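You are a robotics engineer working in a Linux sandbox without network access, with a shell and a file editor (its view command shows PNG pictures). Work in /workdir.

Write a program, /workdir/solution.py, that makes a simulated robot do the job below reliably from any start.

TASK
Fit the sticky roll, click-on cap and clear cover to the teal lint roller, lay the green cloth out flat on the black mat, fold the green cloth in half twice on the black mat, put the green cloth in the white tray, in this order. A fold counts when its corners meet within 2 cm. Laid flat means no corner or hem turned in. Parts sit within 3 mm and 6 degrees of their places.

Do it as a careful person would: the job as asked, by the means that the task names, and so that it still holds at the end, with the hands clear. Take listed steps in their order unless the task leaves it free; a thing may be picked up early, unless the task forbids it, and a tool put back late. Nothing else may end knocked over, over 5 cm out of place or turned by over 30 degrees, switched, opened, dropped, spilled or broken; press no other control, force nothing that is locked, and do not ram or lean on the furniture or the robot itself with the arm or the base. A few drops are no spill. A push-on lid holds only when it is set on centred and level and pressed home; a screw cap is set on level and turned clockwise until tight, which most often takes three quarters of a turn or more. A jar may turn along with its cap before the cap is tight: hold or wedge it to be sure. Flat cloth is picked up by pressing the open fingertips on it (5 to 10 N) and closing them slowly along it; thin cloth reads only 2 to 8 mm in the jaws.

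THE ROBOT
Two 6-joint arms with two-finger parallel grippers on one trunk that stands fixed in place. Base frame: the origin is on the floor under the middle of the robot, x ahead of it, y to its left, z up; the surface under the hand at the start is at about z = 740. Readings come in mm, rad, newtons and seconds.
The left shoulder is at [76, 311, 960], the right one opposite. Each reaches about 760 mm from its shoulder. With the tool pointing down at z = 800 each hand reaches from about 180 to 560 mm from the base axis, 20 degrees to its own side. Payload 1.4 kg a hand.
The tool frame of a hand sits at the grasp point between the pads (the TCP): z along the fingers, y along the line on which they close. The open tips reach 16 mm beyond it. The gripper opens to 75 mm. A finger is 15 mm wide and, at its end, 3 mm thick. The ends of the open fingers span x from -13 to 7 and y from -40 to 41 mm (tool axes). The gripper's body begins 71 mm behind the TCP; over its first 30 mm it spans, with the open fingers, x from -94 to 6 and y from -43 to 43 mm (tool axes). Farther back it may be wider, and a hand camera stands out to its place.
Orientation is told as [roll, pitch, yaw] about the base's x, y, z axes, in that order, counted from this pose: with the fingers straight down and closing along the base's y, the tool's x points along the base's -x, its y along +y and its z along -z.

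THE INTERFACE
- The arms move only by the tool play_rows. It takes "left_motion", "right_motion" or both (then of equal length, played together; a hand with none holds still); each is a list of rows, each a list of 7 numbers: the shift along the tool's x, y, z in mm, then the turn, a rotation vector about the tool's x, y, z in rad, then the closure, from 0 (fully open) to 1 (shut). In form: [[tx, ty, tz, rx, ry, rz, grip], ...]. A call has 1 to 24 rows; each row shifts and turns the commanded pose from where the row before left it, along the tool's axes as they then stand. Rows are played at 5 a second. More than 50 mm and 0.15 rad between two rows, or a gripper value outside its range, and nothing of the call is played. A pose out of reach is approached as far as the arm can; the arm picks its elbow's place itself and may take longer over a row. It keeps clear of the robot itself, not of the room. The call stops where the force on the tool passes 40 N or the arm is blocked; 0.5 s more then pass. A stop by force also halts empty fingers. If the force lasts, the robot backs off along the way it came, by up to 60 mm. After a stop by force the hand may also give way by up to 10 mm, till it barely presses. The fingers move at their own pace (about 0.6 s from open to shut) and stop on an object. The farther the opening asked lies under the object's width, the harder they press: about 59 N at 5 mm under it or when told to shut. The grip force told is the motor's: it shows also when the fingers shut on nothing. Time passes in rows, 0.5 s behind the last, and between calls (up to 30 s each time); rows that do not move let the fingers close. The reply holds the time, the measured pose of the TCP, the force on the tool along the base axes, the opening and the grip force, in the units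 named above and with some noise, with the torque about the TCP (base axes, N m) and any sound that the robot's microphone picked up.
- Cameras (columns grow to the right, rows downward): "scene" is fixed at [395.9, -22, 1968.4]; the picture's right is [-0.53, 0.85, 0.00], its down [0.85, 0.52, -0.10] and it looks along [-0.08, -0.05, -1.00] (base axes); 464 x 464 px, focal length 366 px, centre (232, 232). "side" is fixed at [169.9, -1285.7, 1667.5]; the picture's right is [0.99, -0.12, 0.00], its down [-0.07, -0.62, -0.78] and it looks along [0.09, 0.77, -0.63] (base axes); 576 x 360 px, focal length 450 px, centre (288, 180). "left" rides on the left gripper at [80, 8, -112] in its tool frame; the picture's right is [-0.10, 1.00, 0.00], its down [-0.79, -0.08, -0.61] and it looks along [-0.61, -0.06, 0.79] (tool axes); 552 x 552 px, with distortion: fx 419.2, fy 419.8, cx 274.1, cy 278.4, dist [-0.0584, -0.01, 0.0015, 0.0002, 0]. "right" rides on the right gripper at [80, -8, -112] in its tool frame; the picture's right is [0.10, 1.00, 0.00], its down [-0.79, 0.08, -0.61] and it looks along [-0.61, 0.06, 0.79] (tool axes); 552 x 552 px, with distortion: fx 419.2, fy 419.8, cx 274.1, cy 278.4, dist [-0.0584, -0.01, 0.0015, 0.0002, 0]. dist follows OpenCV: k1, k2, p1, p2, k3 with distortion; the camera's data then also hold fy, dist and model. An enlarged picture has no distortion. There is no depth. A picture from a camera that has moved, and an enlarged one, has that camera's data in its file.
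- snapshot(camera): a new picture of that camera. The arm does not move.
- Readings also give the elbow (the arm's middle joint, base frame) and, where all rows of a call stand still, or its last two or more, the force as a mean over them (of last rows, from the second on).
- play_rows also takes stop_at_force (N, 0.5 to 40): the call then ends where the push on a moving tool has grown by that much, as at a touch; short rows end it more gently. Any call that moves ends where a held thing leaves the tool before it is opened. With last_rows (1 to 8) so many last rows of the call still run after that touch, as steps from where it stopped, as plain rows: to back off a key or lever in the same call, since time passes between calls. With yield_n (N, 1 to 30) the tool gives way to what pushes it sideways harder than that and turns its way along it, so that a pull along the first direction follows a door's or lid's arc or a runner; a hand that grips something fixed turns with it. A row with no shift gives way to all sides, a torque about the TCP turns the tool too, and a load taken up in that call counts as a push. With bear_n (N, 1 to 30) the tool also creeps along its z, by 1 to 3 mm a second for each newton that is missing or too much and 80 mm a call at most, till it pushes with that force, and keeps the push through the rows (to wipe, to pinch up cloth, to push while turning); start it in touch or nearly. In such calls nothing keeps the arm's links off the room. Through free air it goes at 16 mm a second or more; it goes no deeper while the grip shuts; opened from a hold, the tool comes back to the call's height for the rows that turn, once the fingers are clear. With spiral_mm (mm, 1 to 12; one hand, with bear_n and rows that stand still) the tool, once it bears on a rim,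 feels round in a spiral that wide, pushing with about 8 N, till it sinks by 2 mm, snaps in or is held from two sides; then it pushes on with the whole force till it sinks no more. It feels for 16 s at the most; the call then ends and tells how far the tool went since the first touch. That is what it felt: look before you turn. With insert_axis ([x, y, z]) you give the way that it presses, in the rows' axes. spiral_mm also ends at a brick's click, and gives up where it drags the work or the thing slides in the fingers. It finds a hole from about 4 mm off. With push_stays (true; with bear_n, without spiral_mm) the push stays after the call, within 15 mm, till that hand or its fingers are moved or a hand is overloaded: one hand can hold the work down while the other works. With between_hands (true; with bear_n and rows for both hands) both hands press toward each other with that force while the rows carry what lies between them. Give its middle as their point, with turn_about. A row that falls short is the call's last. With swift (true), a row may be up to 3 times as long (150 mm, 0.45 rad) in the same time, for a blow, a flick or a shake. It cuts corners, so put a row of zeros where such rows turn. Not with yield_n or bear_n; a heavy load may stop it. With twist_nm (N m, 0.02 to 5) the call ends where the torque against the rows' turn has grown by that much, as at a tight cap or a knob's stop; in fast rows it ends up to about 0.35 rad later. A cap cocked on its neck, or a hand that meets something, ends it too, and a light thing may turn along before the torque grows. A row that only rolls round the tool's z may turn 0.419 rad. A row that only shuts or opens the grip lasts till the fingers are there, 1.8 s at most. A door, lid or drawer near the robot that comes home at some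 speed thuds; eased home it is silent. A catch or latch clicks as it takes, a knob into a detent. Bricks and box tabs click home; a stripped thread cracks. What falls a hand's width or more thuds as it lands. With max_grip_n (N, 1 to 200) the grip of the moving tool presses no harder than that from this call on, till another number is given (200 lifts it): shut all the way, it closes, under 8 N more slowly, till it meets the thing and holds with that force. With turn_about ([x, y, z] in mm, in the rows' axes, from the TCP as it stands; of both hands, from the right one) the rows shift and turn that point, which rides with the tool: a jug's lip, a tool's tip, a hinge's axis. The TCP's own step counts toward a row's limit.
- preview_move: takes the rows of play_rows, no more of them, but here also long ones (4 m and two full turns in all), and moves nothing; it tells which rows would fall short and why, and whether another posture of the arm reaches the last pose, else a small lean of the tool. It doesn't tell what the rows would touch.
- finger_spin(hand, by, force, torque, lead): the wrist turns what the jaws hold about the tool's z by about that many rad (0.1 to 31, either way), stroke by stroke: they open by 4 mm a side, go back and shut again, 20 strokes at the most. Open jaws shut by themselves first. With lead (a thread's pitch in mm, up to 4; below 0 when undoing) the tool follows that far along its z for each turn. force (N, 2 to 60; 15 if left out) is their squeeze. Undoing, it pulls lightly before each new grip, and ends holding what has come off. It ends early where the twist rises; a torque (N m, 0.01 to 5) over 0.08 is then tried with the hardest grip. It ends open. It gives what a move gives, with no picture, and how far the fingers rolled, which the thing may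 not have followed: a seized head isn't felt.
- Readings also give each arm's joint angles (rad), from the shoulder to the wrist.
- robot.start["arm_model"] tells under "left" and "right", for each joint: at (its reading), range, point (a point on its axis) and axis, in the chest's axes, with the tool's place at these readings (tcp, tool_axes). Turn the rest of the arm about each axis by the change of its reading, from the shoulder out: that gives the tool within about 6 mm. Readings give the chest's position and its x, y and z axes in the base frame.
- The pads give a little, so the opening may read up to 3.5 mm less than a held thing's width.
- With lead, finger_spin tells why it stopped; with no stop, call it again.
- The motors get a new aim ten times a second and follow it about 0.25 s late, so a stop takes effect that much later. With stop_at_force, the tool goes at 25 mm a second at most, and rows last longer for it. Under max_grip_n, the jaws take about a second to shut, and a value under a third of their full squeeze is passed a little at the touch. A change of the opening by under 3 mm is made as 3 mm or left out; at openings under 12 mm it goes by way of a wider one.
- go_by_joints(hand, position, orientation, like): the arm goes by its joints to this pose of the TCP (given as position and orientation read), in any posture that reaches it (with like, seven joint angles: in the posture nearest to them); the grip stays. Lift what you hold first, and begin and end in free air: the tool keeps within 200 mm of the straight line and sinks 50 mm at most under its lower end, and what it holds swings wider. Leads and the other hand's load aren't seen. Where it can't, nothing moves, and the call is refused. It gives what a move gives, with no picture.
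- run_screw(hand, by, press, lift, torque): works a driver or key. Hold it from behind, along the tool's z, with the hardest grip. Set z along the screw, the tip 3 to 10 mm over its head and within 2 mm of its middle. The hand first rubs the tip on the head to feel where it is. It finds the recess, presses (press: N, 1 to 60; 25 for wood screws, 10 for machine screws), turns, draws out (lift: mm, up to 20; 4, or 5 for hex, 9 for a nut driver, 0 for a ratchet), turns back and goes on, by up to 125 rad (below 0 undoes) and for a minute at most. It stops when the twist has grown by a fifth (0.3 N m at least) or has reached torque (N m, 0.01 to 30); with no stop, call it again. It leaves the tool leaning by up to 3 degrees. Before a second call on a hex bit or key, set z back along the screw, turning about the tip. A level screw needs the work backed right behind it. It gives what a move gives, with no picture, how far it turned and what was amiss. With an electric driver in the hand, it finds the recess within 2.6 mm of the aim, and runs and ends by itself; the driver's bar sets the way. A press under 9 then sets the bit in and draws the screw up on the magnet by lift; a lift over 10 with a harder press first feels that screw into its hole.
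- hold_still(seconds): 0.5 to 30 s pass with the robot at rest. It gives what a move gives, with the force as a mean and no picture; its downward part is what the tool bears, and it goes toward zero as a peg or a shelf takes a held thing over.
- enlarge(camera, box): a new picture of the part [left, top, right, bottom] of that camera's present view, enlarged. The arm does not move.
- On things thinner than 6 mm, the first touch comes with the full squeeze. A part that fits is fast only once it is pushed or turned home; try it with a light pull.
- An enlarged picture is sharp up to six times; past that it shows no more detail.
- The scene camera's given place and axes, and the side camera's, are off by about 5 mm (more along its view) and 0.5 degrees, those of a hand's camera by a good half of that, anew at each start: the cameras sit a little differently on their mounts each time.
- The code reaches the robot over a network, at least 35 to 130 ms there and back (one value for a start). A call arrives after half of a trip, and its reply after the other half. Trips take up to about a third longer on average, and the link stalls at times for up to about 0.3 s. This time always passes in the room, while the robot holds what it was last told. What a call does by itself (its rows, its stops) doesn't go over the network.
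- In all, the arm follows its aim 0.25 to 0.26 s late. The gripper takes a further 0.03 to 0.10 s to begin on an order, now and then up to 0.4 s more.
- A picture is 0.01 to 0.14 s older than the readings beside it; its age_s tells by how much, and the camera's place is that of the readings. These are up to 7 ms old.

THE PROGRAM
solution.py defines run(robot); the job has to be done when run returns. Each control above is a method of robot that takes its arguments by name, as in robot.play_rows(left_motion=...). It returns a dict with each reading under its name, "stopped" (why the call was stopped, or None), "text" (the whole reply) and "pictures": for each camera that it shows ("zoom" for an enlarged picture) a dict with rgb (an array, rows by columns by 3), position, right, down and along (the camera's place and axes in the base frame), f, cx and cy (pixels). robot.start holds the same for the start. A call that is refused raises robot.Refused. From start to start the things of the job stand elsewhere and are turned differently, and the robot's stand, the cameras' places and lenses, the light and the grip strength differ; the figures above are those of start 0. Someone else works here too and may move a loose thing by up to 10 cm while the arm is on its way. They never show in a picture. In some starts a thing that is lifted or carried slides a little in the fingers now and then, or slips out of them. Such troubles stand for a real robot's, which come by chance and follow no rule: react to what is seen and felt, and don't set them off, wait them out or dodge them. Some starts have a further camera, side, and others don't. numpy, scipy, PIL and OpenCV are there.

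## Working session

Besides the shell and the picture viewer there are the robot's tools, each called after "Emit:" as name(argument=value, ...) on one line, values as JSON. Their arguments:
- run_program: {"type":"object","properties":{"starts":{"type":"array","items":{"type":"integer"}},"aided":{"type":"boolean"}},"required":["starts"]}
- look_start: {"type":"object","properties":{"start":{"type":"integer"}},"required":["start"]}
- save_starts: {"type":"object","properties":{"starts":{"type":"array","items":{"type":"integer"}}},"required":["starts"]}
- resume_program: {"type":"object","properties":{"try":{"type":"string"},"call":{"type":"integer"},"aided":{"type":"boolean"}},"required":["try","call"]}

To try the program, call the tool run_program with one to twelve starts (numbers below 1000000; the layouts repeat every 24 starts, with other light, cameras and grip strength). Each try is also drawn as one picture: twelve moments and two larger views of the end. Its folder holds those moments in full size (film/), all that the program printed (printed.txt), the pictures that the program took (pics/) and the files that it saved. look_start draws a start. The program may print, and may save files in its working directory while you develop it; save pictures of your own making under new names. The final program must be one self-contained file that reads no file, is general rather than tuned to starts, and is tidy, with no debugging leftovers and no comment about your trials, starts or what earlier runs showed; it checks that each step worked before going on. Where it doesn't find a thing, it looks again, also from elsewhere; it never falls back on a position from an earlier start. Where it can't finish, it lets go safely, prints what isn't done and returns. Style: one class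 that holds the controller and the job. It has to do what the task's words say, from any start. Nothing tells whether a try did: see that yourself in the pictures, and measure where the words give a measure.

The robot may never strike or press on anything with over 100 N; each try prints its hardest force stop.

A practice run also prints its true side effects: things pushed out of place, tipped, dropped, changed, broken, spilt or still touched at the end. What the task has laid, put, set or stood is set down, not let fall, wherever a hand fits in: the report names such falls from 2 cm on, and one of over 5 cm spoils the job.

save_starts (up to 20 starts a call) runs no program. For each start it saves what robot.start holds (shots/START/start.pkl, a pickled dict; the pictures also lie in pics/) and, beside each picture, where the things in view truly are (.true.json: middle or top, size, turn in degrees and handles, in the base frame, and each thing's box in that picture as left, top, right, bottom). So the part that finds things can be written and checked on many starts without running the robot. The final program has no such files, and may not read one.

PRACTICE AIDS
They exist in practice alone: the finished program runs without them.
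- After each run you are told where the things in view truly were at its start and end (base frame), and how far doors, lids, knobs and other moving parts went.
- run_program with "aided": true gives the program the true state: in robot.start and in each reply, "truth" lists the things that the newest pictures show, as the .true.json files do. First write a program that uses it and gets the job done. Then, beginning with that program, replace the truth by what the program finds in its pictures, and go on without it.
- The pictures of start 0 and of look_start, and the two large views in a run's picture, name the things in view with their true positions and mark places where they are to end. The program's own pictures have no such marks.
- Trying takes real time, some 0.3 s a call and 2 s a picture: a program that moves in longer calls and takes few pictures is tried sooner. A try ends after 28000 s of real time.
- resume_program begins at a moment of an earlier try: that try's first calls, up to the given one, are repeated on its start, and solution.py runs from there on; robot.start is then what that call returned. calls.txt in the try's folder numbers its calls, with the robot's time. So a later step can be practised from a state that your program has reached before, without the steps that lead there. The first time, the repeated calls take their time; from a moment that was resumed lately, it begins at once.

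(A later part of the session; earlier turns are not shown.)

View /workdir/dev/t.png

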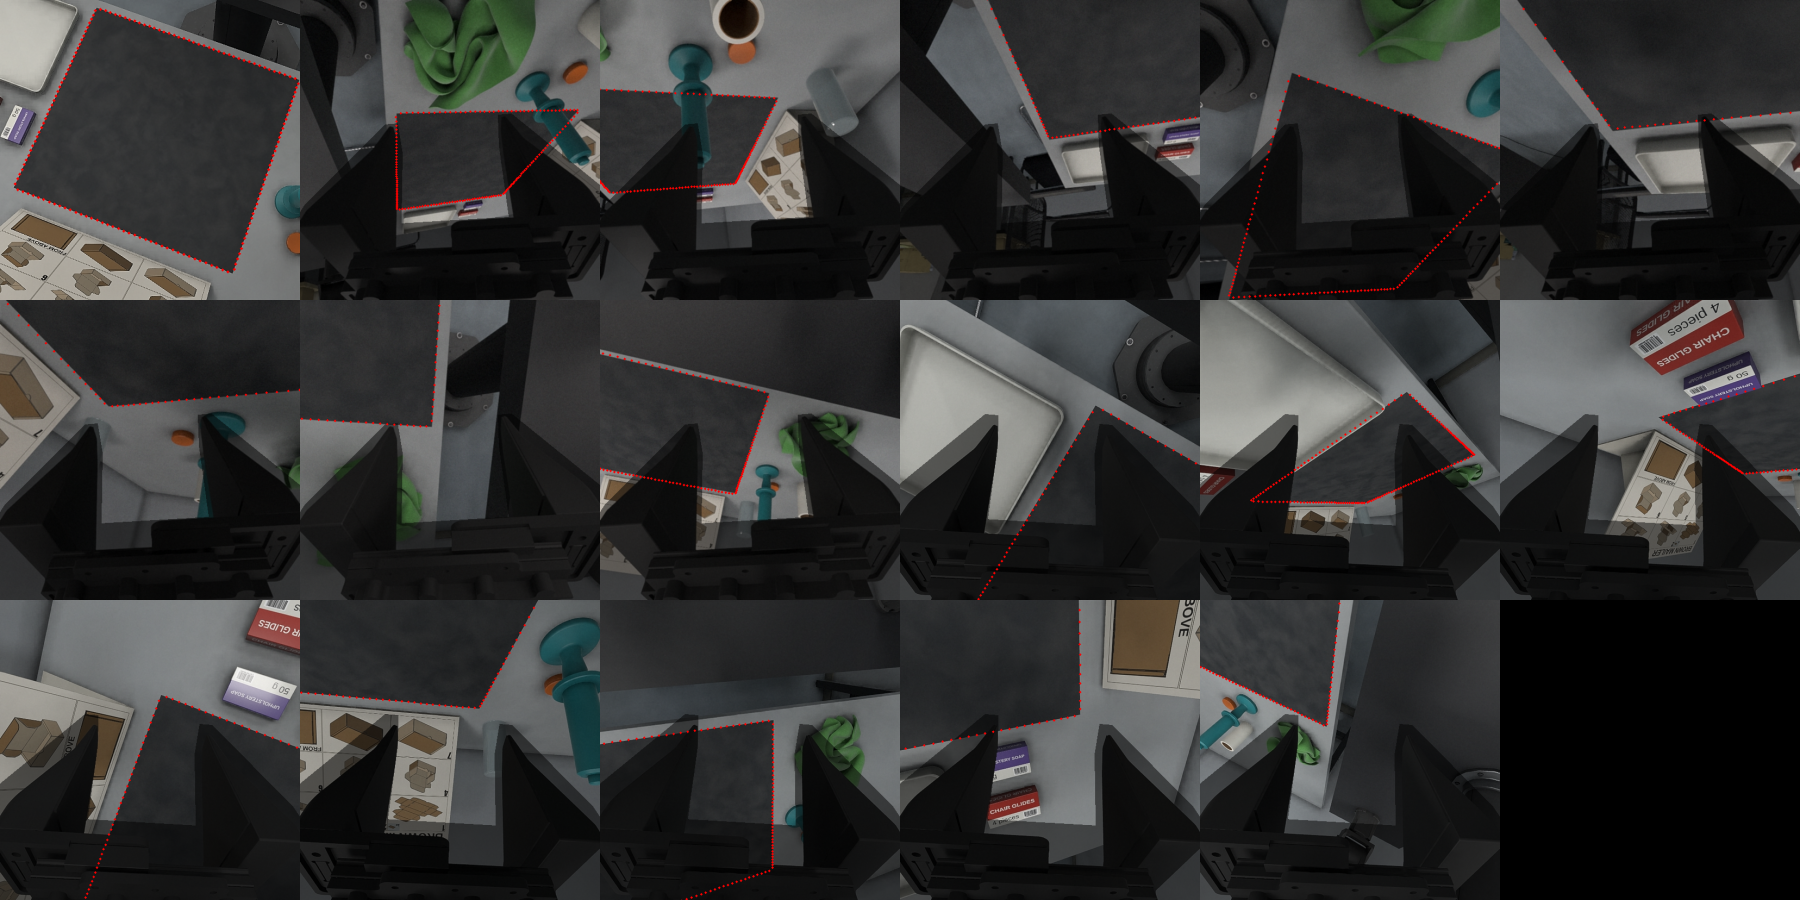

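```bash
cd /workdir && ls . src dev runs && cat build.sh && cat src/a_head.py
```

```text
.:
__pycache__
build.sh
dev
pics
runs
shots
solution.py
src
start0

dev:
cal1.py
const.py
dbg.py
exp_cal.py
exp_data.py
exp_id.py
fing.py
fit1.py
fit_006_start22_left.pkl
fit_006_start22_right.pkl
fit_006_start3_left.pkl
fit_006_start3_right.pkl
id.py
kin.py
lag.py
m0.png
m1.png
mont.py
o1.py
o2.py
off.py
t.png
tile.py
tr.py
u.py

runs:
003_start0
004_start0
005_start22
005_start3
006_start22
006_start3
007_start3
008_start0
008_start1

src:
a_head.py
c_ctrl.py
#!/bin/bash
# usage: build.sh [experiment file]
cd /workdir
if [ -n "$1" ]; then cat src/[a-y]_*.py dev/dbg.py "$@" > solution.py; else cat src/[a-z]_*.py > solution.py; fi
python3 -m py_compile solution.py && date
"""Assembles a lint roller, then spreads, folds and stows a cloth with two soft arms.

Lengths are in mm, angles in rad, poses are 4 x 4 matrices in the base frame.
"""
import cv2
import numpy as np
from scipy import ndimage, optimize
from scipy.spatial.transform import Rotation

deg = np.radians
UP = np.array([0.0, 0.0, 1.0])
HANDS = ("left", "right")
SIDE = {"left": 1.0, "right": -1.0}

# The arms. Joint order: base, shoulder, elbow, wrist pitch, wrist yaw, roll.
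TOOL_DOWN = np.diag([-1.0, 1.0, -1.0])
TOOL_AHEAD = np.array([[0.0, 0.0, 1.0], [0.0, 1.0, 0.0], [-1.0, 0.0, 0.0]])
LINKS = np.array([[20.0, 0, 0], [0, 0, 264.0], [245.0, 0, 60.0], [74.0, 0, 0]])
WRIST_TO_TCP = np.array([44.0, 0.0, 166.3])
JOINT_LOW = np.array([-2.4, -1.4, -1.10, -1.47, -1.45, -1.98])
JOINT_HIGH = np.array([2.4, 2.0, 1.40, 1.47, 1.45, 1.98])
STIFFNESS = np.array([75e3, 75e3, 75e3, 17e3, 17e3, 17e3])  # N mm per rad
FRICTION_LAG = deg([0.25, 0.72, 0.42, 0.35, 0.30, 0.32])
GEAR_PLAY = deg([0.15, 0.0, 0.0, 0.0, 0.07, 0.15])
OPENING = 75.0
TIP = 16.0

# Straight pieces of a finger's outline as its camera sees it: two ends and the way outward,
# each as (x, distance from the pad's face, z).
FINGER_EDGES = np.array([
    [[4.6, 0.4, 16.0], [4.6, 1.2, 16.0], [1, 0, 1]],
    [[4.0, 4.7, 12.0], [5.0, 7.4, -8.0], [0, 1, 0]],
    [[6.0, 10.1, -19.0], [6.0, 19.8, -42.0], [0, 1, 0]],
    [[-2.9, 0.0, 14.5], [-7.0, 0.0, 11.0], [0, -1, 0]],
    [[-15.9, 0.0, 1.0], [-37.2, 0.0, -32.0], [0, -1, 0]]])

TABLE = 740.0
MAT_SIZE = np.array([440.0, 490.0])


class Trouble(Exception):
    """A step of the job could not be done."""


# ---------------------------------------------------------------- geometry

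def unit(vectors):
    vectors = np.asarray(vectors, float)
    return vectors / np.maximum(np.linalg.norm(vectors, axis=-1, keepdims=True), 1e-9)


def turn(axis, angle):
    """Rotation matrices about the x, y or z axis (0, 1, 2)."""
    angle = np.asarray(angle, float)
    i, j = (axis + 1) % 3, (axis + 2) % 3
    matrix = np.zeros(angle.shape + (3, 3))
    matrix[..., axis, axis] = 1.0
    matrix[..., i, i] = matrix[..., j, j] = np.cos(angle)
    matrix[..., j, i] = np.sin(angle)
    matrix[..., i, j] = -np.sin(angle)
    return matrix


def make_pose(position, rotation):
    position, rotation = np.asarray(position, float), np.asarray(rotation, float)
    pose = np.zeros(np.broadcast_shapes(position.shape[:-1], rotation.shape[:-2]) + (4, 4))
    pose[..., :3, :3], pose[..., :3, 3], pose[..., 3, 3] = rotation, position, 1.0
    return pose


def small_pose(shift_and_turn):
    return make_pose(shift_and_turn[:3], Rotation.from_rotvec(shift_and_turn[3:]).as_matrix())


def tool_pose(position, yaw, tilt, roll=0.0):
    """The tool at a point, its fingers leaning by `tilt` from straight down toward `yaw`."""
    return make_pose(position, turn(2, yaw) @ turn(1, -np.asarray(tilt)) @ turn(0, roll) @ TOOL_DOWN)


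def shifted(pose, shift):
    return make_pose(pose[..., :3, 3] + shift, pose[..., :3, :3])


def transform(pose, points):
    return np.asarray(points, float) @ np.swapaxes(pose[..., :3, :3], -1, -2) + pose[..., None, :3, 3]


def rotation_between(start, end):
    """The rotation vector from one pose to another, in the axes of the first."""
    return Rotation.from_matrix(start[:3, :3].T @ end[:3, :3]).as_rotvec()


def blend(start, end, fractions):
    """Poses on the straight way between two poses."""
    fractions = np.asarray(fractions, float)[:, None]
    turns = Rotation.from_rotvec(fractions * rotation_between(start, end)).as_matrix()
    return make_pose(start[:3, 3] + fractions * (end[:3, 3] - start[:3, 3]), start[:3, :3] @ turns)


def along_polyline(corners, fractions):
    """Points at given fractions of each side of an open polyline, with the sides' directions."""
    sides = np.diff(corners, axis=0)
    points = corners[:-1, None] + np.asarray(fractions)[None, :, None] * sides[:, None]
    return points.reshape(-1, corners.shape[1]), np.repeat(unit(sides), len(fractions), axis=0)


# ---------------------------------------------------------------- kinematics

def arm_base(hand):
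    return np.array([60.0, 300.0 * SIDE[hand], 960.0])


def arm_chain(hand, joints):
    """Tool pose, the places of base, shoulder, elbow, wrist pitch and wrist, and the joint axes."""
    joints = np.asarray(joints, float)
    swing = turn(2, joints[..., 0])
    pitches = np.cumsum(joints[..., 1:4], axis=-1)
    frames = [swing] + [swing @ turn(1, pitches[..., i]) for i in range(3)]
    places = [np.broadcast_to(arm_base(hand), joints.shape[:-1] + (3,))]
    for frame, link in zip(frames, LINKS):
        places.append(places[-1] + frame @ link)
    rotation = frames[3] @ turn(2, joints[..., 4]) @ turn(0, joints[..., 5]) @ TOOL_AHEAD
    axes = [swing[..., 2]] + [swing[..., 1]] * 3 + [frames[3][..., 2], rotation[..., 2]]
    pose = make_pose(places[4] + rotation @ WRIST_TO_TCP, rotation)
    return pose, np.stack(places, axis=-2), np.stack(axes, axis=-2)


def forward(hand, joints):
    return arm_chain(hand, joints)[0]


def inverse(hand, pose):
    """Joint angles for tool poses; a pose out of reach gives a stretched elbow."""
    rotation = pose[..., :3, :3]
    wrist = pose[..., :3, 3] - rotation @ WRIST_TO_TCP - arm_base(hand)
    swing = np.arctan2(wrist[..., 1], wrist[..., 0])
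    local = turn(2, -swing) @ rotation @ TOOL_AHEAD.T
    pitch = np.arctan2(-local[..., 2, 0], local[..., 0, 0])
    yaw = np.arcsin(np.clip(local[..., 1, 0], -1, 1))
    roll = np.arctan2(-local[..., 1, 2], local[..., 1, 1])
    out = np.hypot(wrist[..., 0], wrist[..., 1]) - LINKS[0, 0] - LINKS[3, 0] * np.cos(pitch)
    high = wrist[..., 2] + LINKS[3, 0] * np.sin(pitch)
    upper, fore = np.linalg.norm(LINKS[1:3], axis=1)
    bend = np.arccos(np.clip((out ** 2 + high ** 2 - upper ** 2 - fore ** 2) / (2 * upper * fore), -1, 1))
    shoulder = np.arctan2(out, high) - np.arctan2(fore * np.sin(bend), upper + fore * np.cos(bend))
    elbow = bend - np.arctan2(LINKS[2, 0], LINKS[2, 2])
    return np.stack([swing, shoulder, elbow, pitch - shoulder - elbow, yaw, roll], axis=-1)


def jacobian(hand, joints):
    """Shift of the TCP for each radian of each joint, one row a joint."""
    pose, places, axes = arm_chain(hand, joints)
    return np.cross(axes, pose[..., None, :3, 3] - places[..., [0, 1, 2, 3, 4, 4], :])


def joint_errors(hand, joints, model):
    """True minus read joint angles: six fixed offsets, and sag of three joints by their lever."""
    pose, places, _ = arm_chain(hand, joints)
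    swing = joints[..., :1]
    outward = np.concatenate([np.cos(swing), np.sin(swing)], axis=-1)
    weight = (places[..., 4, :2] + pose[..., :2, 3]) / 2
    levers = np.sum((weight[..., None, :] - places[..., 1:4, :2]) * outward[..., None, :], axis=-1)
    errors = np.zeros(joints.shape) + model[:6]
    errors[..., 1:4] += model[6:9] * levers / 400.0
    return errors


def hand_spheres(width):
    """The gripper with its camera as spheres (x, y, z, radius) in the tool frame."""
    spheres = [(80, 0, -114, 22), (55, 0, -117, 11), (30, 0, -119, 9), (5, 0, -121, 9),
               (-44, 0, -115, 35), (-44, 0, -150, 35), (-44, 0, -185, 35), (-86, 0, -105, 18)]
    spheres += [(x, y, -86, 15) for x in (-8, -35, -62, -82) for y in (-31, 0, 31)]
    for z, thick, xs in ((12, 4, (2, -4)), (0, 8, (2, -12)), (-15, 12, (0, -16, -30)),
                         (-32, 18, (-3, -25, -48)), (-50, 24, (-6, -30, -55, -80)),
                         (-68, 26, (-7, -35, -62, -82))):
        spheres += [(x, side * (width + thick) / 2, z, thick / 2) for x in xs for side in (-1, 1)]
    return np.array(spheres, float)


def arm_spheres(hand, joints, in_hand):
    """Centres and radii of spheres that cover the arm and those given in the tool frame."""
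    pose, places, axes = arm_chain(hand, joints)
    shoulder, elbow, pitch, wrist = (places[..., i, :] for i in range(1, 5))
    links = [(wrist + 62 * axes[..., 4, :], 42), (pitch, 42), (elbow, 52)]
    links += [(elbow + (pitch - elbow) * t, 42) for t in (0.2, 0.4, 0.6, 0.8)]
    links += [(shoulder + (elbow - shoulder) * t, 40) for t in (0.4, 0.7)]
    centres = np.concatenate([transform(pose, in_hand[:, :3]),
                              np.stack([centre for centre, _ in links], axis=-2)], axis=-2)
    return centres, np.concatenate([in_hand[:, 3], [radius for _, radius in links]])


# ---------------------------------------------------------------- pictures

def camera_pose(picture):
    axes = np.column_stack([picture["right"], picture["down"], picture["along"]])
    return make_pose(picture["position"], Rotation.from_matrix(axes).as_matrix())


def project(view, points, pose=None):
    """Pixel places of points; those behind the camera come out far off the picture."""
    pose = view["pose"] if pose is None else pose
    local = (np.asarray(points, float) - pose[:3, 3]) @ pose[:3, :3]
    depth = local[..., 2:]
    return np.where(depth > 5.0, view["f"] * local[..., :2] / np.maximum(depth, 5.0) + view["centre"], -1e4)


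def rays(view, pixels):
    flat = (np.asarray(pixels, float) - view["centre"]) / view["f"]
    return unit(np.concatenate([flat, np.ones(flat.shape[:-1] + (1,))], axis=-1) @ view["pose"][:3, :3].T)


def at_height(view, pixels, z):
    """The points at height z that are seen at these pixels."""
    origin, directions = view["pose"][:3, 3], rays(view, pixels)
    return origin + directions * (np.asarray(z)[..., None] - origin[2]) / np.minimum(directions[..., 2:], -1e-3)


def sample(image, pixels, outside=np.nan):
    return ndimage.map_coordinates(image, [pixels[..., 1] - 0.5, pixels[..., 0] - 0.5], order=1, cval=outside)


def brightness(view, blur=1.0):
    return ndimage.gaussian_filter(np.log(view["rgb"].astype(np.float32).mean(axis=2) + 8.0), blur)


def plan_image(view, low, high, z, step):
    """The picture drawn on the level plane at height z; rows run along x, columns along y."""
    xs, ys = np.arange(low[0], high[0], step), np.arange(low[1], high[1], step)
    grid = np.stack(np.broadcast_arrays(xs[:, None], ys[None, :], z), axis=-1)
    pixels = (project(view, grid) - 0.5).astype(np.float32)
    return cv2.remap(view["rgb"], pixels[..., 0], pixels[..., 1], cv2.INTER_LINEAR)


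def outward_normals(view, points, tangents, outward):
    """Pixel places of outline points, and the outline's outward normals in the picture."""
    pixels = project(view, points)
    along = unit(project(view, points + 0.2 * tangents) - pixels)
    normals = np.column_stack([-along[:, 1], along[:, 0]])
    facing = np.sum((project(view, points + 0.2 * outward) - pixels) * normals, axis=1)
    return pixels, normals * np.where(facing < 0, -1.0, 1.0)[:, None]


def rising_edges(image, pixels, normals, reach, least, share=0.0):
    """The first rise of `image` along each normal that has a share of the steepest one there.

    Returns the places of the rises and which of them were found.
    """
    steps = np.arange(-reach, reach + 0.25, 0.5)
    profile = sample(image, pixels[:, None] + steps[None, :, None] * normals[:, None])
    rise = np.nan_to_num(profile[:, 4:] - profile[:, :-4], nan=-1.0)
    columns, rows = np.arange(rise.shape[1]), np.arange(len(rise))
    first = (rise > np.maximum(least, share * rise.max(axis=1, keepdims=True))).argmax(axis=1)[:, None]
    peak = np.where((columns >= first) & (columns < first + 10), rise, -1.0).argmax(axis=1)
    inner = np.clip(peak, 1, len(columns) - 2)
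    before, top, after = (rise[rows, inner + k] for k in (-1, 0, 1))
    found = (top > least) & (peak == inner) & (before > 0) & (after > 0)
    fine = np.clip((before - after) / (2 * np.minimum(before - 2 * top + after, -1e-6)), -1, 1)
    return pixels + (steps[inner + 2] + 0.5 * fine)[:, None] * normals, found


def finger_outline(width):
    """Points on the outline of both fingers in the tool frame, with tangents and outward ways."""
    parts = []
    for mirror in ([1, -1, 1], [1, 1, 1]):
        for edge in FINGER_EDGES:
            points, tangents = along_polyline((edge[:2] + [0, width / 2, 0]) * mirror, np.linspace(0, 1, 4))
            parts.append((points, tangents, np.tile(edge[2] * mirror, (len(points), 1))))
    return [np.concatenate(column) for column in zip(*parts)]


def mat_outline(mat, count=40):
    """Points on the edge of a mat given as (x, y, yaw), with tangents and outward ways."""
    square = np.array([[-1, -1, 0], [1, -1, 0], [1, 1, 0], [-1, 1, 0], [-1, -1, 0]]) * np.append(MAT_SIZE / 2, 0)
    corners = square @ turn(2, mat[2]).T + [mat[0], mat[1], TABLE]
    points, tangents = along_polyline(corners, np.linspace(0.02, 0.98, count))
    return points, tangents, np.cross(tangents, UP)


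def gripper_mask(view, width):
    """The pixels of a hand camera's picture that its own gripper may cover."""
    mask = np.zeros(view["rgb"].shape[:2], np.uint8)
    finger = np.array([[8, -2, 19], [8, 7, 19], [-13, -2, 11], [8, 11, -12], [-50, -2, -45],
                       [8, -2, -72], [8, 28, -50], [8, 28, -75]]) + [0, width / 2, 0]
    body = np.array([[x, y, z] for x in (-60, 8) for y in (-70, 70) for z in (-63, -105)])
    for solid in (finger, finger * [1, -1, 1], body):
        outline = cv2.convexHull(project(view, solid, view["mount"]).astype(np.int32))
        cv2.fillConvexPoly(mask, outline, 1)
    return mask


def in_sight(mask, pixels, border=4):
    """Which pixels lie in the picture and off the mask."""
    height, width = mask.shape
    inside = np.all((pixels > border) & (pixels < [width - border, height - border]), axis=-1)
    index = np.where(inside[..., None], pixels, 0).astype(int)
    return inside & (mask[index[..., 1], index[..., 0]] == 0)


def blobs(mask, least):
    """The connected patches of a mask that have at least so many pixels, largest first."""
    _, labels, stats, _ = cv2.connectedComponentsWithStats(mask.astype(np.uint8))
    order = np.argsort(-stats[1:, cv2.CC_STAT_AREA]) + 1
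    return [labels == label for label in order if stats[label, cv2.CC_STAT_AREA] >= least]
```

```bash
cd /workdir && cat src/c_ctrl.py
```

```text
class Job:
    """Drives the two arms, and does the job with them."""

    def __init__(self, robot):
        self.robot = robot
        self.reading = robot.start
        self.random = np.random.default_rng(0)
        self.lens = robot.start["pictures"]
        self.given_mount = {hand: np.linalg.inv(self.read_pose(hand)) @ camera_pose(self.lens[hand])
                            for hand in HANDS}
        self.arm_error = {hand: np.zeros(9) for hand in HANDS}
        self.camera_error = {camera: np.zeros(6) for camera in HANDS + ("scene",)}
        self.aim = {hand: self.read_joints(hand) for hand in HANDS}
        self.goal = dict(self.aim)
        self.heading = {hand: np.zeros(6) for hand in HANDS}
        self.grip = {hand: 0.0 for hand in HANDS}
        self.load = {hand: np.zeros((0, 4)) for hand in HANDS}
        self.mat = None
        self.obstacles = {}

    # ------------------------------------------------------------ readings

    def read_pose(self, hand):
        rotation = Rotation.from_euler("xyz", self.reading[hand + "_orientation"]).as_matrix()
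        return make_pose(self.reading[hand + "_position"], rotation @ TOOL_DOWN)

    def read_joints(self, hand):
        return inverse(hand, self.read_pose(hand))

    def link_joints(self, hand, read):
        """Joint angles behind the gears' play, which trails the motors' last movement."""
        return read - GEAR_PLAY * np.tanh((self.aim[hand] - read) / deg(0.1))

    def true_joints(self, hand):
        joints = self.link_joints(hand, self.read_joints(hand))
        return joints + joint_errors(hand, joints, self.arm_error[hand])

    def pose(self, hand):
        return forward(hand, self.true_joints(hand))

    def goal_pose(self, hand):
        return forward(hand, self.goal[hand])

    def width(self, hand):
        return self.reading[hand + "_gripper_width"]

    def force(self, hand):
        return np.array(self.reading.get(hand + "_mean force", self.reading[hand + "_force"]))

    # ------------------------------------------------------------ motion

    def play(self, aims, grips=None, **options):
        """Send the motors through the given joint aims. Returns why the robot stopped, or None."""
        paths = {hand: np.vstack([self.aim[hand], path]) for hand, path in aims.items()}
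        sizes = [self.row_sizes(hand, path, 47.0, 0.14) for hand, path in paths.items()]
        cuts = np.ceil(np.max(sizes, axis=0) + 1e-6).astype(int)
        times = np.concatenate([[0.0]] + [i + np.arange(1, n + 1) / n for i, n in enumerate(cuts)])
        rows = {}
        for hand, path in paths.items():
            closure = np.append(self.grip[hand], np.broadcast_to((grips or {}).get(hand, self.grip[hand]), len(cuts)))
            paths[hand] = np.column_stack([np.interp(times, np.arange(len(path)), column)
                                           for column in np.column_stack([path, closure]).T])
            poses = forward(hand, paths[hand][:, :6])
            steps = np.linalg.inv(poses[:-1]) @ poses[1:]
            rows[hand] = np.column_stack([steps[:, :3, 3], Rotation.from_matrix(steps[:, :3, :3]).as_rotvec(),
                                          paths[hand][1:, 6]])
        for chunk in np.array_split(np.arange(len(times) - 1), (len(times) + 22) // 24):
            motions = {hand + "_motion": rows[hand][chunk].tolist() for hand in rows}
            self.reading = self.robot.play_rows(**motions, **options)
            for hand, path in paths.items():
                self.aim[hand], self.grip[hand] = path[chunk[-1] + 1, :6], float(path[chunk[-1] + 1, 6])
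            stopped = self.reading["stopped"]
            if stopped:
                for hand in paths:
                    self.take_up(hand)
                return stopped
        return None

    @staticmethod
    def row_sizes(hand, path, shift, rotation):
        """The size of each step of a joint path, in units of the given shift or rotation."""
        poses = forward(hand, path)
        steps = np.linalg.inv(poses[:-1]) @ poses[1:]
        return np.maximum(np.linalg.norm(steps[:, :3, 3], axis=1) / shift,
                          Rotation.from_matrix(steps[:, :3, :3]).magnitude() / rotation)

    def take_up(self, hand):
        """Aim the motors where the arm stands, so that the aim is known again."""
        aim = self.read_joints(hand)
        try:
            self.reading = self.robot.go_by_joints(hand=hand, position=list(self.reading[hand + "_position"]),
                                                   orientation=list(self.reading[hand + "_orientation"]))
        except self.robot.Refused:
            pass
        self.aim[hand], self.heading[hand] = aim, np.zeros(6)
        self.goal[hand] = self.true_joints(hand)

    def motor_aims(self, hand, path, push=None):
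        """Aims that take the soft joints through true angles, pushing with a force at the TCP."""
        aims = path - joint_errors(hand, path, self.arm_error[hand])
        for aim, step in zip(aims, np.diff(np.vstack([self.goal[hand], path]), axis=0)):
            self.heading[hand] = np.clip(self.heading[hand] + step / deg(0.15), -1, 1)
            aim += (FRICTION_LAG + GEAR_PLAY) * self.heading[hand]
        self.goal[hand] = path[-1]
        if push is not None:
            aims += np.sum(jacobian(hand, path) * np.asarray(push)[..., None, :], axis=-1) / STIFFNESS
        return aims

    def follow(self, paths, speed=220.0, grips=None, **options):
        """Move along joint paths with equally many points, easing in and out."""
        paths = {hand: np.vstack([self.goal[hand], path]) for hand, path in paths.items()}
        sizes = [self.row_sizes(hand, path, 0.2 * speed, min(0.13, speed / 900)) for hand, path in paths.items()]
        way = np.append(0.0, np.cumsum(np.max(sizes, axis=0) + 1e-6))
        count = int(np.ceil(way[-1])) + 2
        pace = np.minimum(np.minimum(np.arange(1, count + 1) / 2, np.arange(count, 0, -1) / 3), 1.0)
        stations = np.cumsum(pace) / pace.sum() * way[-1]
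        aims = {}
        for hand, path in paths.items():
            aims[hand] = self.motor_aims(hand, np.column_stack([np.interp(stations, way, c) for c in path.T]))
        return self.play(aims, grips, **options)

    def line_path(self, hand, poses, start=None, count=12):
        """Joint angles along straight lines through the given poses."""
        corners = [self.goal_pose(hand) if start is None else start] + list(poses)
        fractions = np.linspace(0, 1, count + 1)[1:]
        return inverse(hand, np.concatenate([blend(a, b, fractions) for a, b in zip(corners, corners[1:])]))

    def glide(self, hand, *poses, speed=120.0, **options):
        """Move one hand along straight lines."""
        path = self.line_path(hand, poses)
        if self.joint_room(path).min() < -0.06:
            raise Trouble("a place is out of reach")
        return self.follow({hand: path}, speed, **options)

    def settle(self, hand, tolerance=1.0, tries=5):
        """Creep onto the goal, which friction keeps the joints short of."""
        for _ in range(tries):
            if np.linalg.norm(self.pose(hand)[:3, 3] - self.goal_pose(hand)[:3, 3]) < tolerance:
                return
            read, miss = self.read_joints(hand), self.goal[hand] - self.true_joints(hand)
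            way = np.where(np.abs(miss) > deg(0.07), np.sign(miss), 0.0)
            lag = self.aim[hand] - read
            lag = np.where(way != 0, way * np.maximum(way * lag, 0.7 * FRICTION_LAG) + miss, 0.8 * lag)
            self.heading[hand] = np.where(way != 0, way, self.heading[hand])
            self.play({hand: [(self.aim[hand] + read + lag) / 2, read + lag]})

    def set_grip(self, hand, width, rows=3, **options):
        closures = np.linspace(self.grip[hand], 1.0 - width / OPENING, rows + 1)[1:]
        return self.play({hand: [self.aim[hand]] * rows}, {hand: closures}, **options)

    # ------------------------------------------------------------ planning

    @staticmethod
    def joint_room(joints):
        return np.minimum(joints - JOINT_LOW, JOINT_HIGH - joints).min(axis=-1)

    def spheres(self, hand, joints, width=None, load=None):
        width = self.width(hand) if width is None else width
        load = self.load[hand] if load is None else load
        return arm_spheres(hand, joints, np.vstack([hand_spheres(width), load]))

    def clearance(self, hand, joints, ignore=(), width=None, load=None, other=None):
        """The least distance of arm, gripper and load from the room, for each set of joint angles."""
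        centres, radii = self.spheres(hand, joints, width, load)
        x, y, z = np.moveaxis(centres, -1, 0)
        gaps = [np.maximum(np.maximum(x - 150.0, z - 885.0), np.abs(y) - 440.0), np.hypot(x + 90.0, y) - 70.0]
        if "table" not in ignore:
            gaps.append(z - TABLE)
        if self.mat is not None:
            beyond_mat = self.mat[0] + MAT_SIZE[0] / 2 + 25.0 + 0.6 * (z - TABLE) - x
            gaps.append(np.maximum(0.85 * beyond_mat, np.abs(y - self.mat[1]) - MAT_SIZE[1] / 2 + 20.0))
        for name, columns in self.obstacles.items():
            for column_x, column_y, radius, top in () if name in ignore else columns:
                aside, above = np.hypot(x - column_x, y - column_y) - radius, z - top
                gaps.append(np.where((aside > 0) & (above > 0), np.hypot(aside, above), np.maximum(aside, above)))
        least = (np.min(gaps, axis=0) - radii).min(axis=-1)
        if "arm" in ignore:
            return least
        partner = HANDS[1 - HANDS.index(hand)]
        others, other_radii = self.spheres(partner, self.goal[partner] if other is None else other)
        squares = (np.sum(centres ** 2, axis=-1)[..., None] + np.sum(others ** 2, axis=-1)[..., None, :]
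                   - 2 * centres @ np.swapaxes(others, -1, -2))
        apart = np.sqrt(np.maximum(squares, 0)) - radii[:, None] - other_radii
        return np.minimum(least, apart.min(axis=(-1, -2)))

    def route(self, hand, goal, margin, ignore):
        """A short joint path to the goal that keeps clear of everything."""
        def between(a, b):
            return np.linspace(a, b, int(np.abs((b - a) * [6, 6, 5, 3, 2, 2]).max() * 6) + 3)

        start = self.goal[hand]
        ends = self.clearance(hand, np.array([start, goal]), ignore)

        def clear(a, b):
            path = between(a, b)
            near = [gap - 3.0 + 60.0 * np.abs(path - end).max(axis=1) for gap, end in zip(ends, (start, goal))]
            return np.all(self.clearance(hand, path, ignore) >= np.minimum(margin, np.min(near, axis=0)))

        def length(corners):
            return np.linalg.norm(np.diff(corners, axis=0) * [3, 3, 2, 1, 1, 0.7], axis=1).sum()

        def lifted(joints):
            pose = forward(hand, joints)
            rises = inverse(hand, shifted(pose, np.outer([0, 50, 110, 180], UP)))
            drawn = joints + np.outer([0.2, 0.4, 0.6], [0, -1, 0, 0.4, 0, 0])
            jogs = joints + self.random.normal(size=(25, 6)) * [0.25, 0.35, 0.3, 0.4, 0.3, 0.5]
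            stops = np.vstack([rises, drawn, jogs])
            return [joints] + [stop for stop in stops[1:] if self.joint_room(stop) > 0 and clear(joints, stop)]

        if clear(start, goal):
            return between(start, goal)
        for _ in range(4):
            ways = sorted(([start, a, b, goal] for b in lifted(goal) for a in lifted(start)[:12]), key=length)
            for corners in ways[:150]:
                if clear(corners[1], corners[2]):
                    return np.vstack([between(a, b) for a, b in zip(corners, corners[1:])])
        raise Trouble("no clear way for the %s arm" % hand)

    def travel(self, hand, pose, margin=25.0, ignore=(), speed=220.0):
        """Take a hand to a pose through free air."""
        return self.follow({hand: self.route(hand, inverse(hand, pose), margin, ignore)}, speed)

    @staticmethod
    def park_pose(hand):
        yaw = SIDE[hand] * deg(80)
        return tool_pose(arm_base(hand) + turn(2, yaw) @ [270.0, 0.0, 75.0], yaw, deg(25))

    def park(self, *hands):
        """Take the arms out of the scene camera's view of the table."""
        for hand in hands or HANDS:
            if np.abs(self.goal[hand] - inverse(hand, self.park_pose(hand))).max() > 0.1:
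                self.travel(hand, self.park_pose(hand))

    # ------------------------------------------------------------ cameras

    def placed(self, view, arm_error=None, camera_error=None):
        """The view with its camera's true pose, as far as the errors of arm and mount are known."""
        camera = view["camera"]
        correction = small_pose(self.camera_error[camera] if camera_error is None else camera_error)
        if camera == "scene":
            return dict(view, pose=view["given"] @ correction)
        arm_error = self.arm_error[camera] if arm_error is None else arm_error
        tool = forward(camera, view["joints"] + joint_errors(camera, view["joints"], arm_error))
        mount = self.given_mount[camera] @ correction
        return dict(view, tool=tool, mount=mount, pose=tool @ mount)

    def plain_view(self, camera):
        """The geometry of a camera's whole picture, without taking one."""
        lens = self.lens[camera]
        view = dict(camera=camera, rgb=lens["rgb"], f=lens["f"], centre=np.array([lens["cx"], lens["cy"]]),
                    given=camera_pose(lens))
        if camera in HANDS:
            view["joints"] = self.link_joints(camera, self.read_joints(camera))
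        return self.placed(view)

    def look(self, camera, points=None):
        """A new picture without distortion, enlarged to the given points if there are any."""
        view = self.plain_view(camera)
        size = view["rgb"].shape[0]
        corner, side = np.zeros(2), size
        if points is not None:
            pixels = np.clip(project(view, points), 0, size)
            side = np.clip(np.ptp(pixels, axis=0).max(), size / 6, size)
            corner = np.clip((pixels.min(axis=0) + pixels.max(axis=0) - side) / 2, 0, size - side)
        box = [int(value) for value in np.append(corner, corner + side)]
        picture = self.robot.enlarge(camera=camera, box=box)["pictures"]["zoom"]
        view.update(rgb=picture["rgb"], f=picture["f"], centre=np.array([picture["cx"], picture["cy"]]))
        if camera in HANDS:
            read = inverse(camera, camera_pose(picture) @ np.linalg.inv(self.given_mount[camera]))
            view["joints"] = self.link_joints(camera, read)
        view = self.placed(view)
        view["mask"] = self.covered(view)
        return view

    def covered(self, view):
        """The pixels in which the robot may hide the table."""
        mask = np.zeros(view["rgb"].shape[:2], np.uint8)
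        for hand in HANDS:
            if hand == view["camera"]:
                mask |= gripper_mask(view, self.width(hand))
                continue
            centres, radii = self.spheres(hand, self.true_joints(hand), load=np.zeros((0, 4)))
            depths = (centres - view["pose"][:3, 3]) @ view["pose"][:3, 2]
            for pixel, radius, depth in zip(project(view, centres), radii, depths):
                if depth > 60.0:
                    cv2.circle(mask, tuple(pixel.astype(int).tolist()), int(view["f"] * (radius + 8) / depth), 1, -1)
        return mask

    # ------------------------------------------------------------ calibration

    def find_mat(self, view):
        """Place and turn (x, y, yaw) of the large dark rectangle on the table, or None."""
        low, step = np.array([150.0, -750.0]), 3.0
        grey = cv2.GaussianBlur(plan_image(view, low, (950, 750), TABLE, step).max(axis=2), (5, 5), 0)
        best = None
        for level in np.percentile(grey[grey > 0], np.arange(10, 55, 5)):
            dark = cv2.morphologyEx(((grey > 0) & (grey < level)).astype(np.uint8), cv2.MORPH_OPEN, np.ones((9, 9)))
            for patch in blobs(dark, 0.6 * MAT_SIZE.prod() / step ** 2):
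                corners = cv2.boxPoints(cv2.minAreaRect(np.argwhere(patch).astype(np.float32))) * step + low
                sides = sorted(np.diff(corners[:3], axis=0), key=np.linalg.norm)
                misfit = np.abs(np.linalg.norm(sides, axis=1) - MAT_SIZE).sum()
                if misfit < 60.0 and (best is None or misfit < best[0]):
                    best = misfit, np.append(corners.mean(axis=0), np.arctan(sides[0][1] / (sides[0][0] + 1e-9)))
        return None if best is None else best[1]

    def calibration_poses(self, hand, count):
        """Widely differing postures in which the hand's camera sees a corner of the mat."""
        view = self.plain_view(hand)
        mask, outline = gripper_mask(view, OPENING), mat_outline(self.mat)[0]
        tries = 2500
        targets = outline[40 * self.random.integers(4, size=tries)] + self.random.normal(size=(tries, 3)) * [50, 50, 0]
        turned = tool_pose(np.zeros(3), *deg(self.random.uniform([-110, -25, -22], [110, 45, 22], (tries, 3))).T)
        cameras = turned @ view["mount"]
        sight = unit(cameras[:, :3, 2] - 0.2 * cameras[:, :3, 1])
        poses = shifted(turned, targets - sight * self.random.uniform(200, 480, (tries, 1)) - cameras[:, :3, 3])
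        joints = inverse(hand, poses)
        joints = joints[(self.joint_room(joints) > 0.12) & (sight[:, 2] < -0.45)]
        joints = joints[self.clearance(hand, joints) > 55.0]
        seen = [in_sight(mask, project(view, outline, pose @ view["mount"]), 30).reshape(4, -1).sum(axis=1)
                for pose in forward(hand, joints)]
        joints = joints[np.sort(seen, axis=1)[:, -2] >= 7]
        chosen, scale = [joints[0]], [1.5, 1.5, 1.5, 1.0, 1.5, 0.6]
        while len(chosen) < count:
            apart = np.linalg.norm((joints[:, None] - np.array(chosen)) * scale, axis=-1).min(axis=1)
            chosen.append(joints[apart.argmax()])
        tour = [self.goal[hand]]
        while chosen:
            tour.append(chosen.pop(int(np.linalg.norm(np.array(chosen) - tour[-1], axis=1).argmin())))
        return forward(hand, np.array(tour[1:]))

    def fit_calibration(self, views):
        """Fit the errors of arms and cameras, and the mat's place, to the edges of mat and fingers."""
        arm_spread, mount_spread = deg([2.0] * 6 + [0.6] * 3), np.append([2.5] * 3, deg([0.3] * 3))
        spread = np.concatenate([arm_spread, arm_spread, mount_spread, mount_spread,
                                 [5, 5, 8], deg([0.5] * 3), [30, 30, 0.05]])
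        prior = np.append(np.zeros(len(spread) - 3), self.mat)
        greys = [brightness(view) for view in views]
        fingers = finger_outline(OPENING)
        own = {hand: [i for i, view in enumerate(views) if view["camera"] == hand] for hand in HANDS}

        def unpack(scaled):
            parts = np.split(prior + scaled * spread, [9, 18, 24, 30, 36])
            arms, cameras = dict(zip(HANDS, parts[:2])), dict(zip(HANDS + ("scene",), parts[2:5]))
            placed = [self.placed(view, arms.get(view["camera"]), cameras[view["camera"]]) for view in views]
            placed += [dict(placed[own[hand][0]], pose=placed[own[hand][0]]["mount"]) for hand in HANDS]
            outlines = [mat_outline(parts[5])] * len(views) + [fingers] * 2
            return arms, cameras, parts[5], list(zip(placed, outlines))

        def misfits(scaled):
            return [np.sum((project(view, outline[0][found]) - places[found]) * normals[found], axis=1)
                    for (view, outline), (places, normals, found) in zip(unpack(scaled)[3], edges)]

        greys += [np.mean([greys[i] for i in own[hand]], axis=0) for hand in HANDS]
        scaled = np.zeros(len(spread))
        for reach, noise in ((70, 12.0), (30, 5.0), (12, 2.0), (6, 1.5)):
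            edges = []
            for index, ((view, outline), grey) in enumerate(zip(unpack(scaled)[3], greys)):
                pixels, normals = outward_normals(view, *outline)
                if index < len(views):
                    open_grey = np.where(view["mask"] > 0, np.nan, grey)
                    places, found = rising_edges(open_grey, pixels, normals, reach, 0.25)
                else:
                    places, found = rising_edges(grey, pixels, normals, min(reach, 14), 0.15, 0.8)
                edges.append((places, normals, found))
            scaled = optimize.least_squares(lambda x: np.concatenate([np.concatenate(misfits(x)) / noise, x]),
                                            scaled, loss="cauchy", f_scale=1.5, diff_step=1e-3, max_nfev=15).x
        self.arm_error, self.camera_error, self.mat, _ = unpack(scaled)
        self.goal = {hand: self.true_joints(hand) for hand in HANDS}
        return [np.mean(np.abs(misfit) < 2.5) if len(misfit) > 8 else 0.0 for misfit in misfits(scaled)]

    def calibrate(self):
        """Learn where hands and cameras truly are, from pictures of the mat's edges."""
        views = [self.look("scene", mat_outline(self.mat)[0] * [1.05, 1.05, 1])]
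        for _ in range(3):
            for hand in HANDS:
                for pose in self.calibration_poses(hand, 8):
                    self.travel(hand, pose, margin=45.0)
                    views.append(self.look(hand))
                self.park(hand)
            if np.median(self.fit_calibration(views)) > 0.75:
                return views
        raise Trouble("the cameras could not be calibrated")
```

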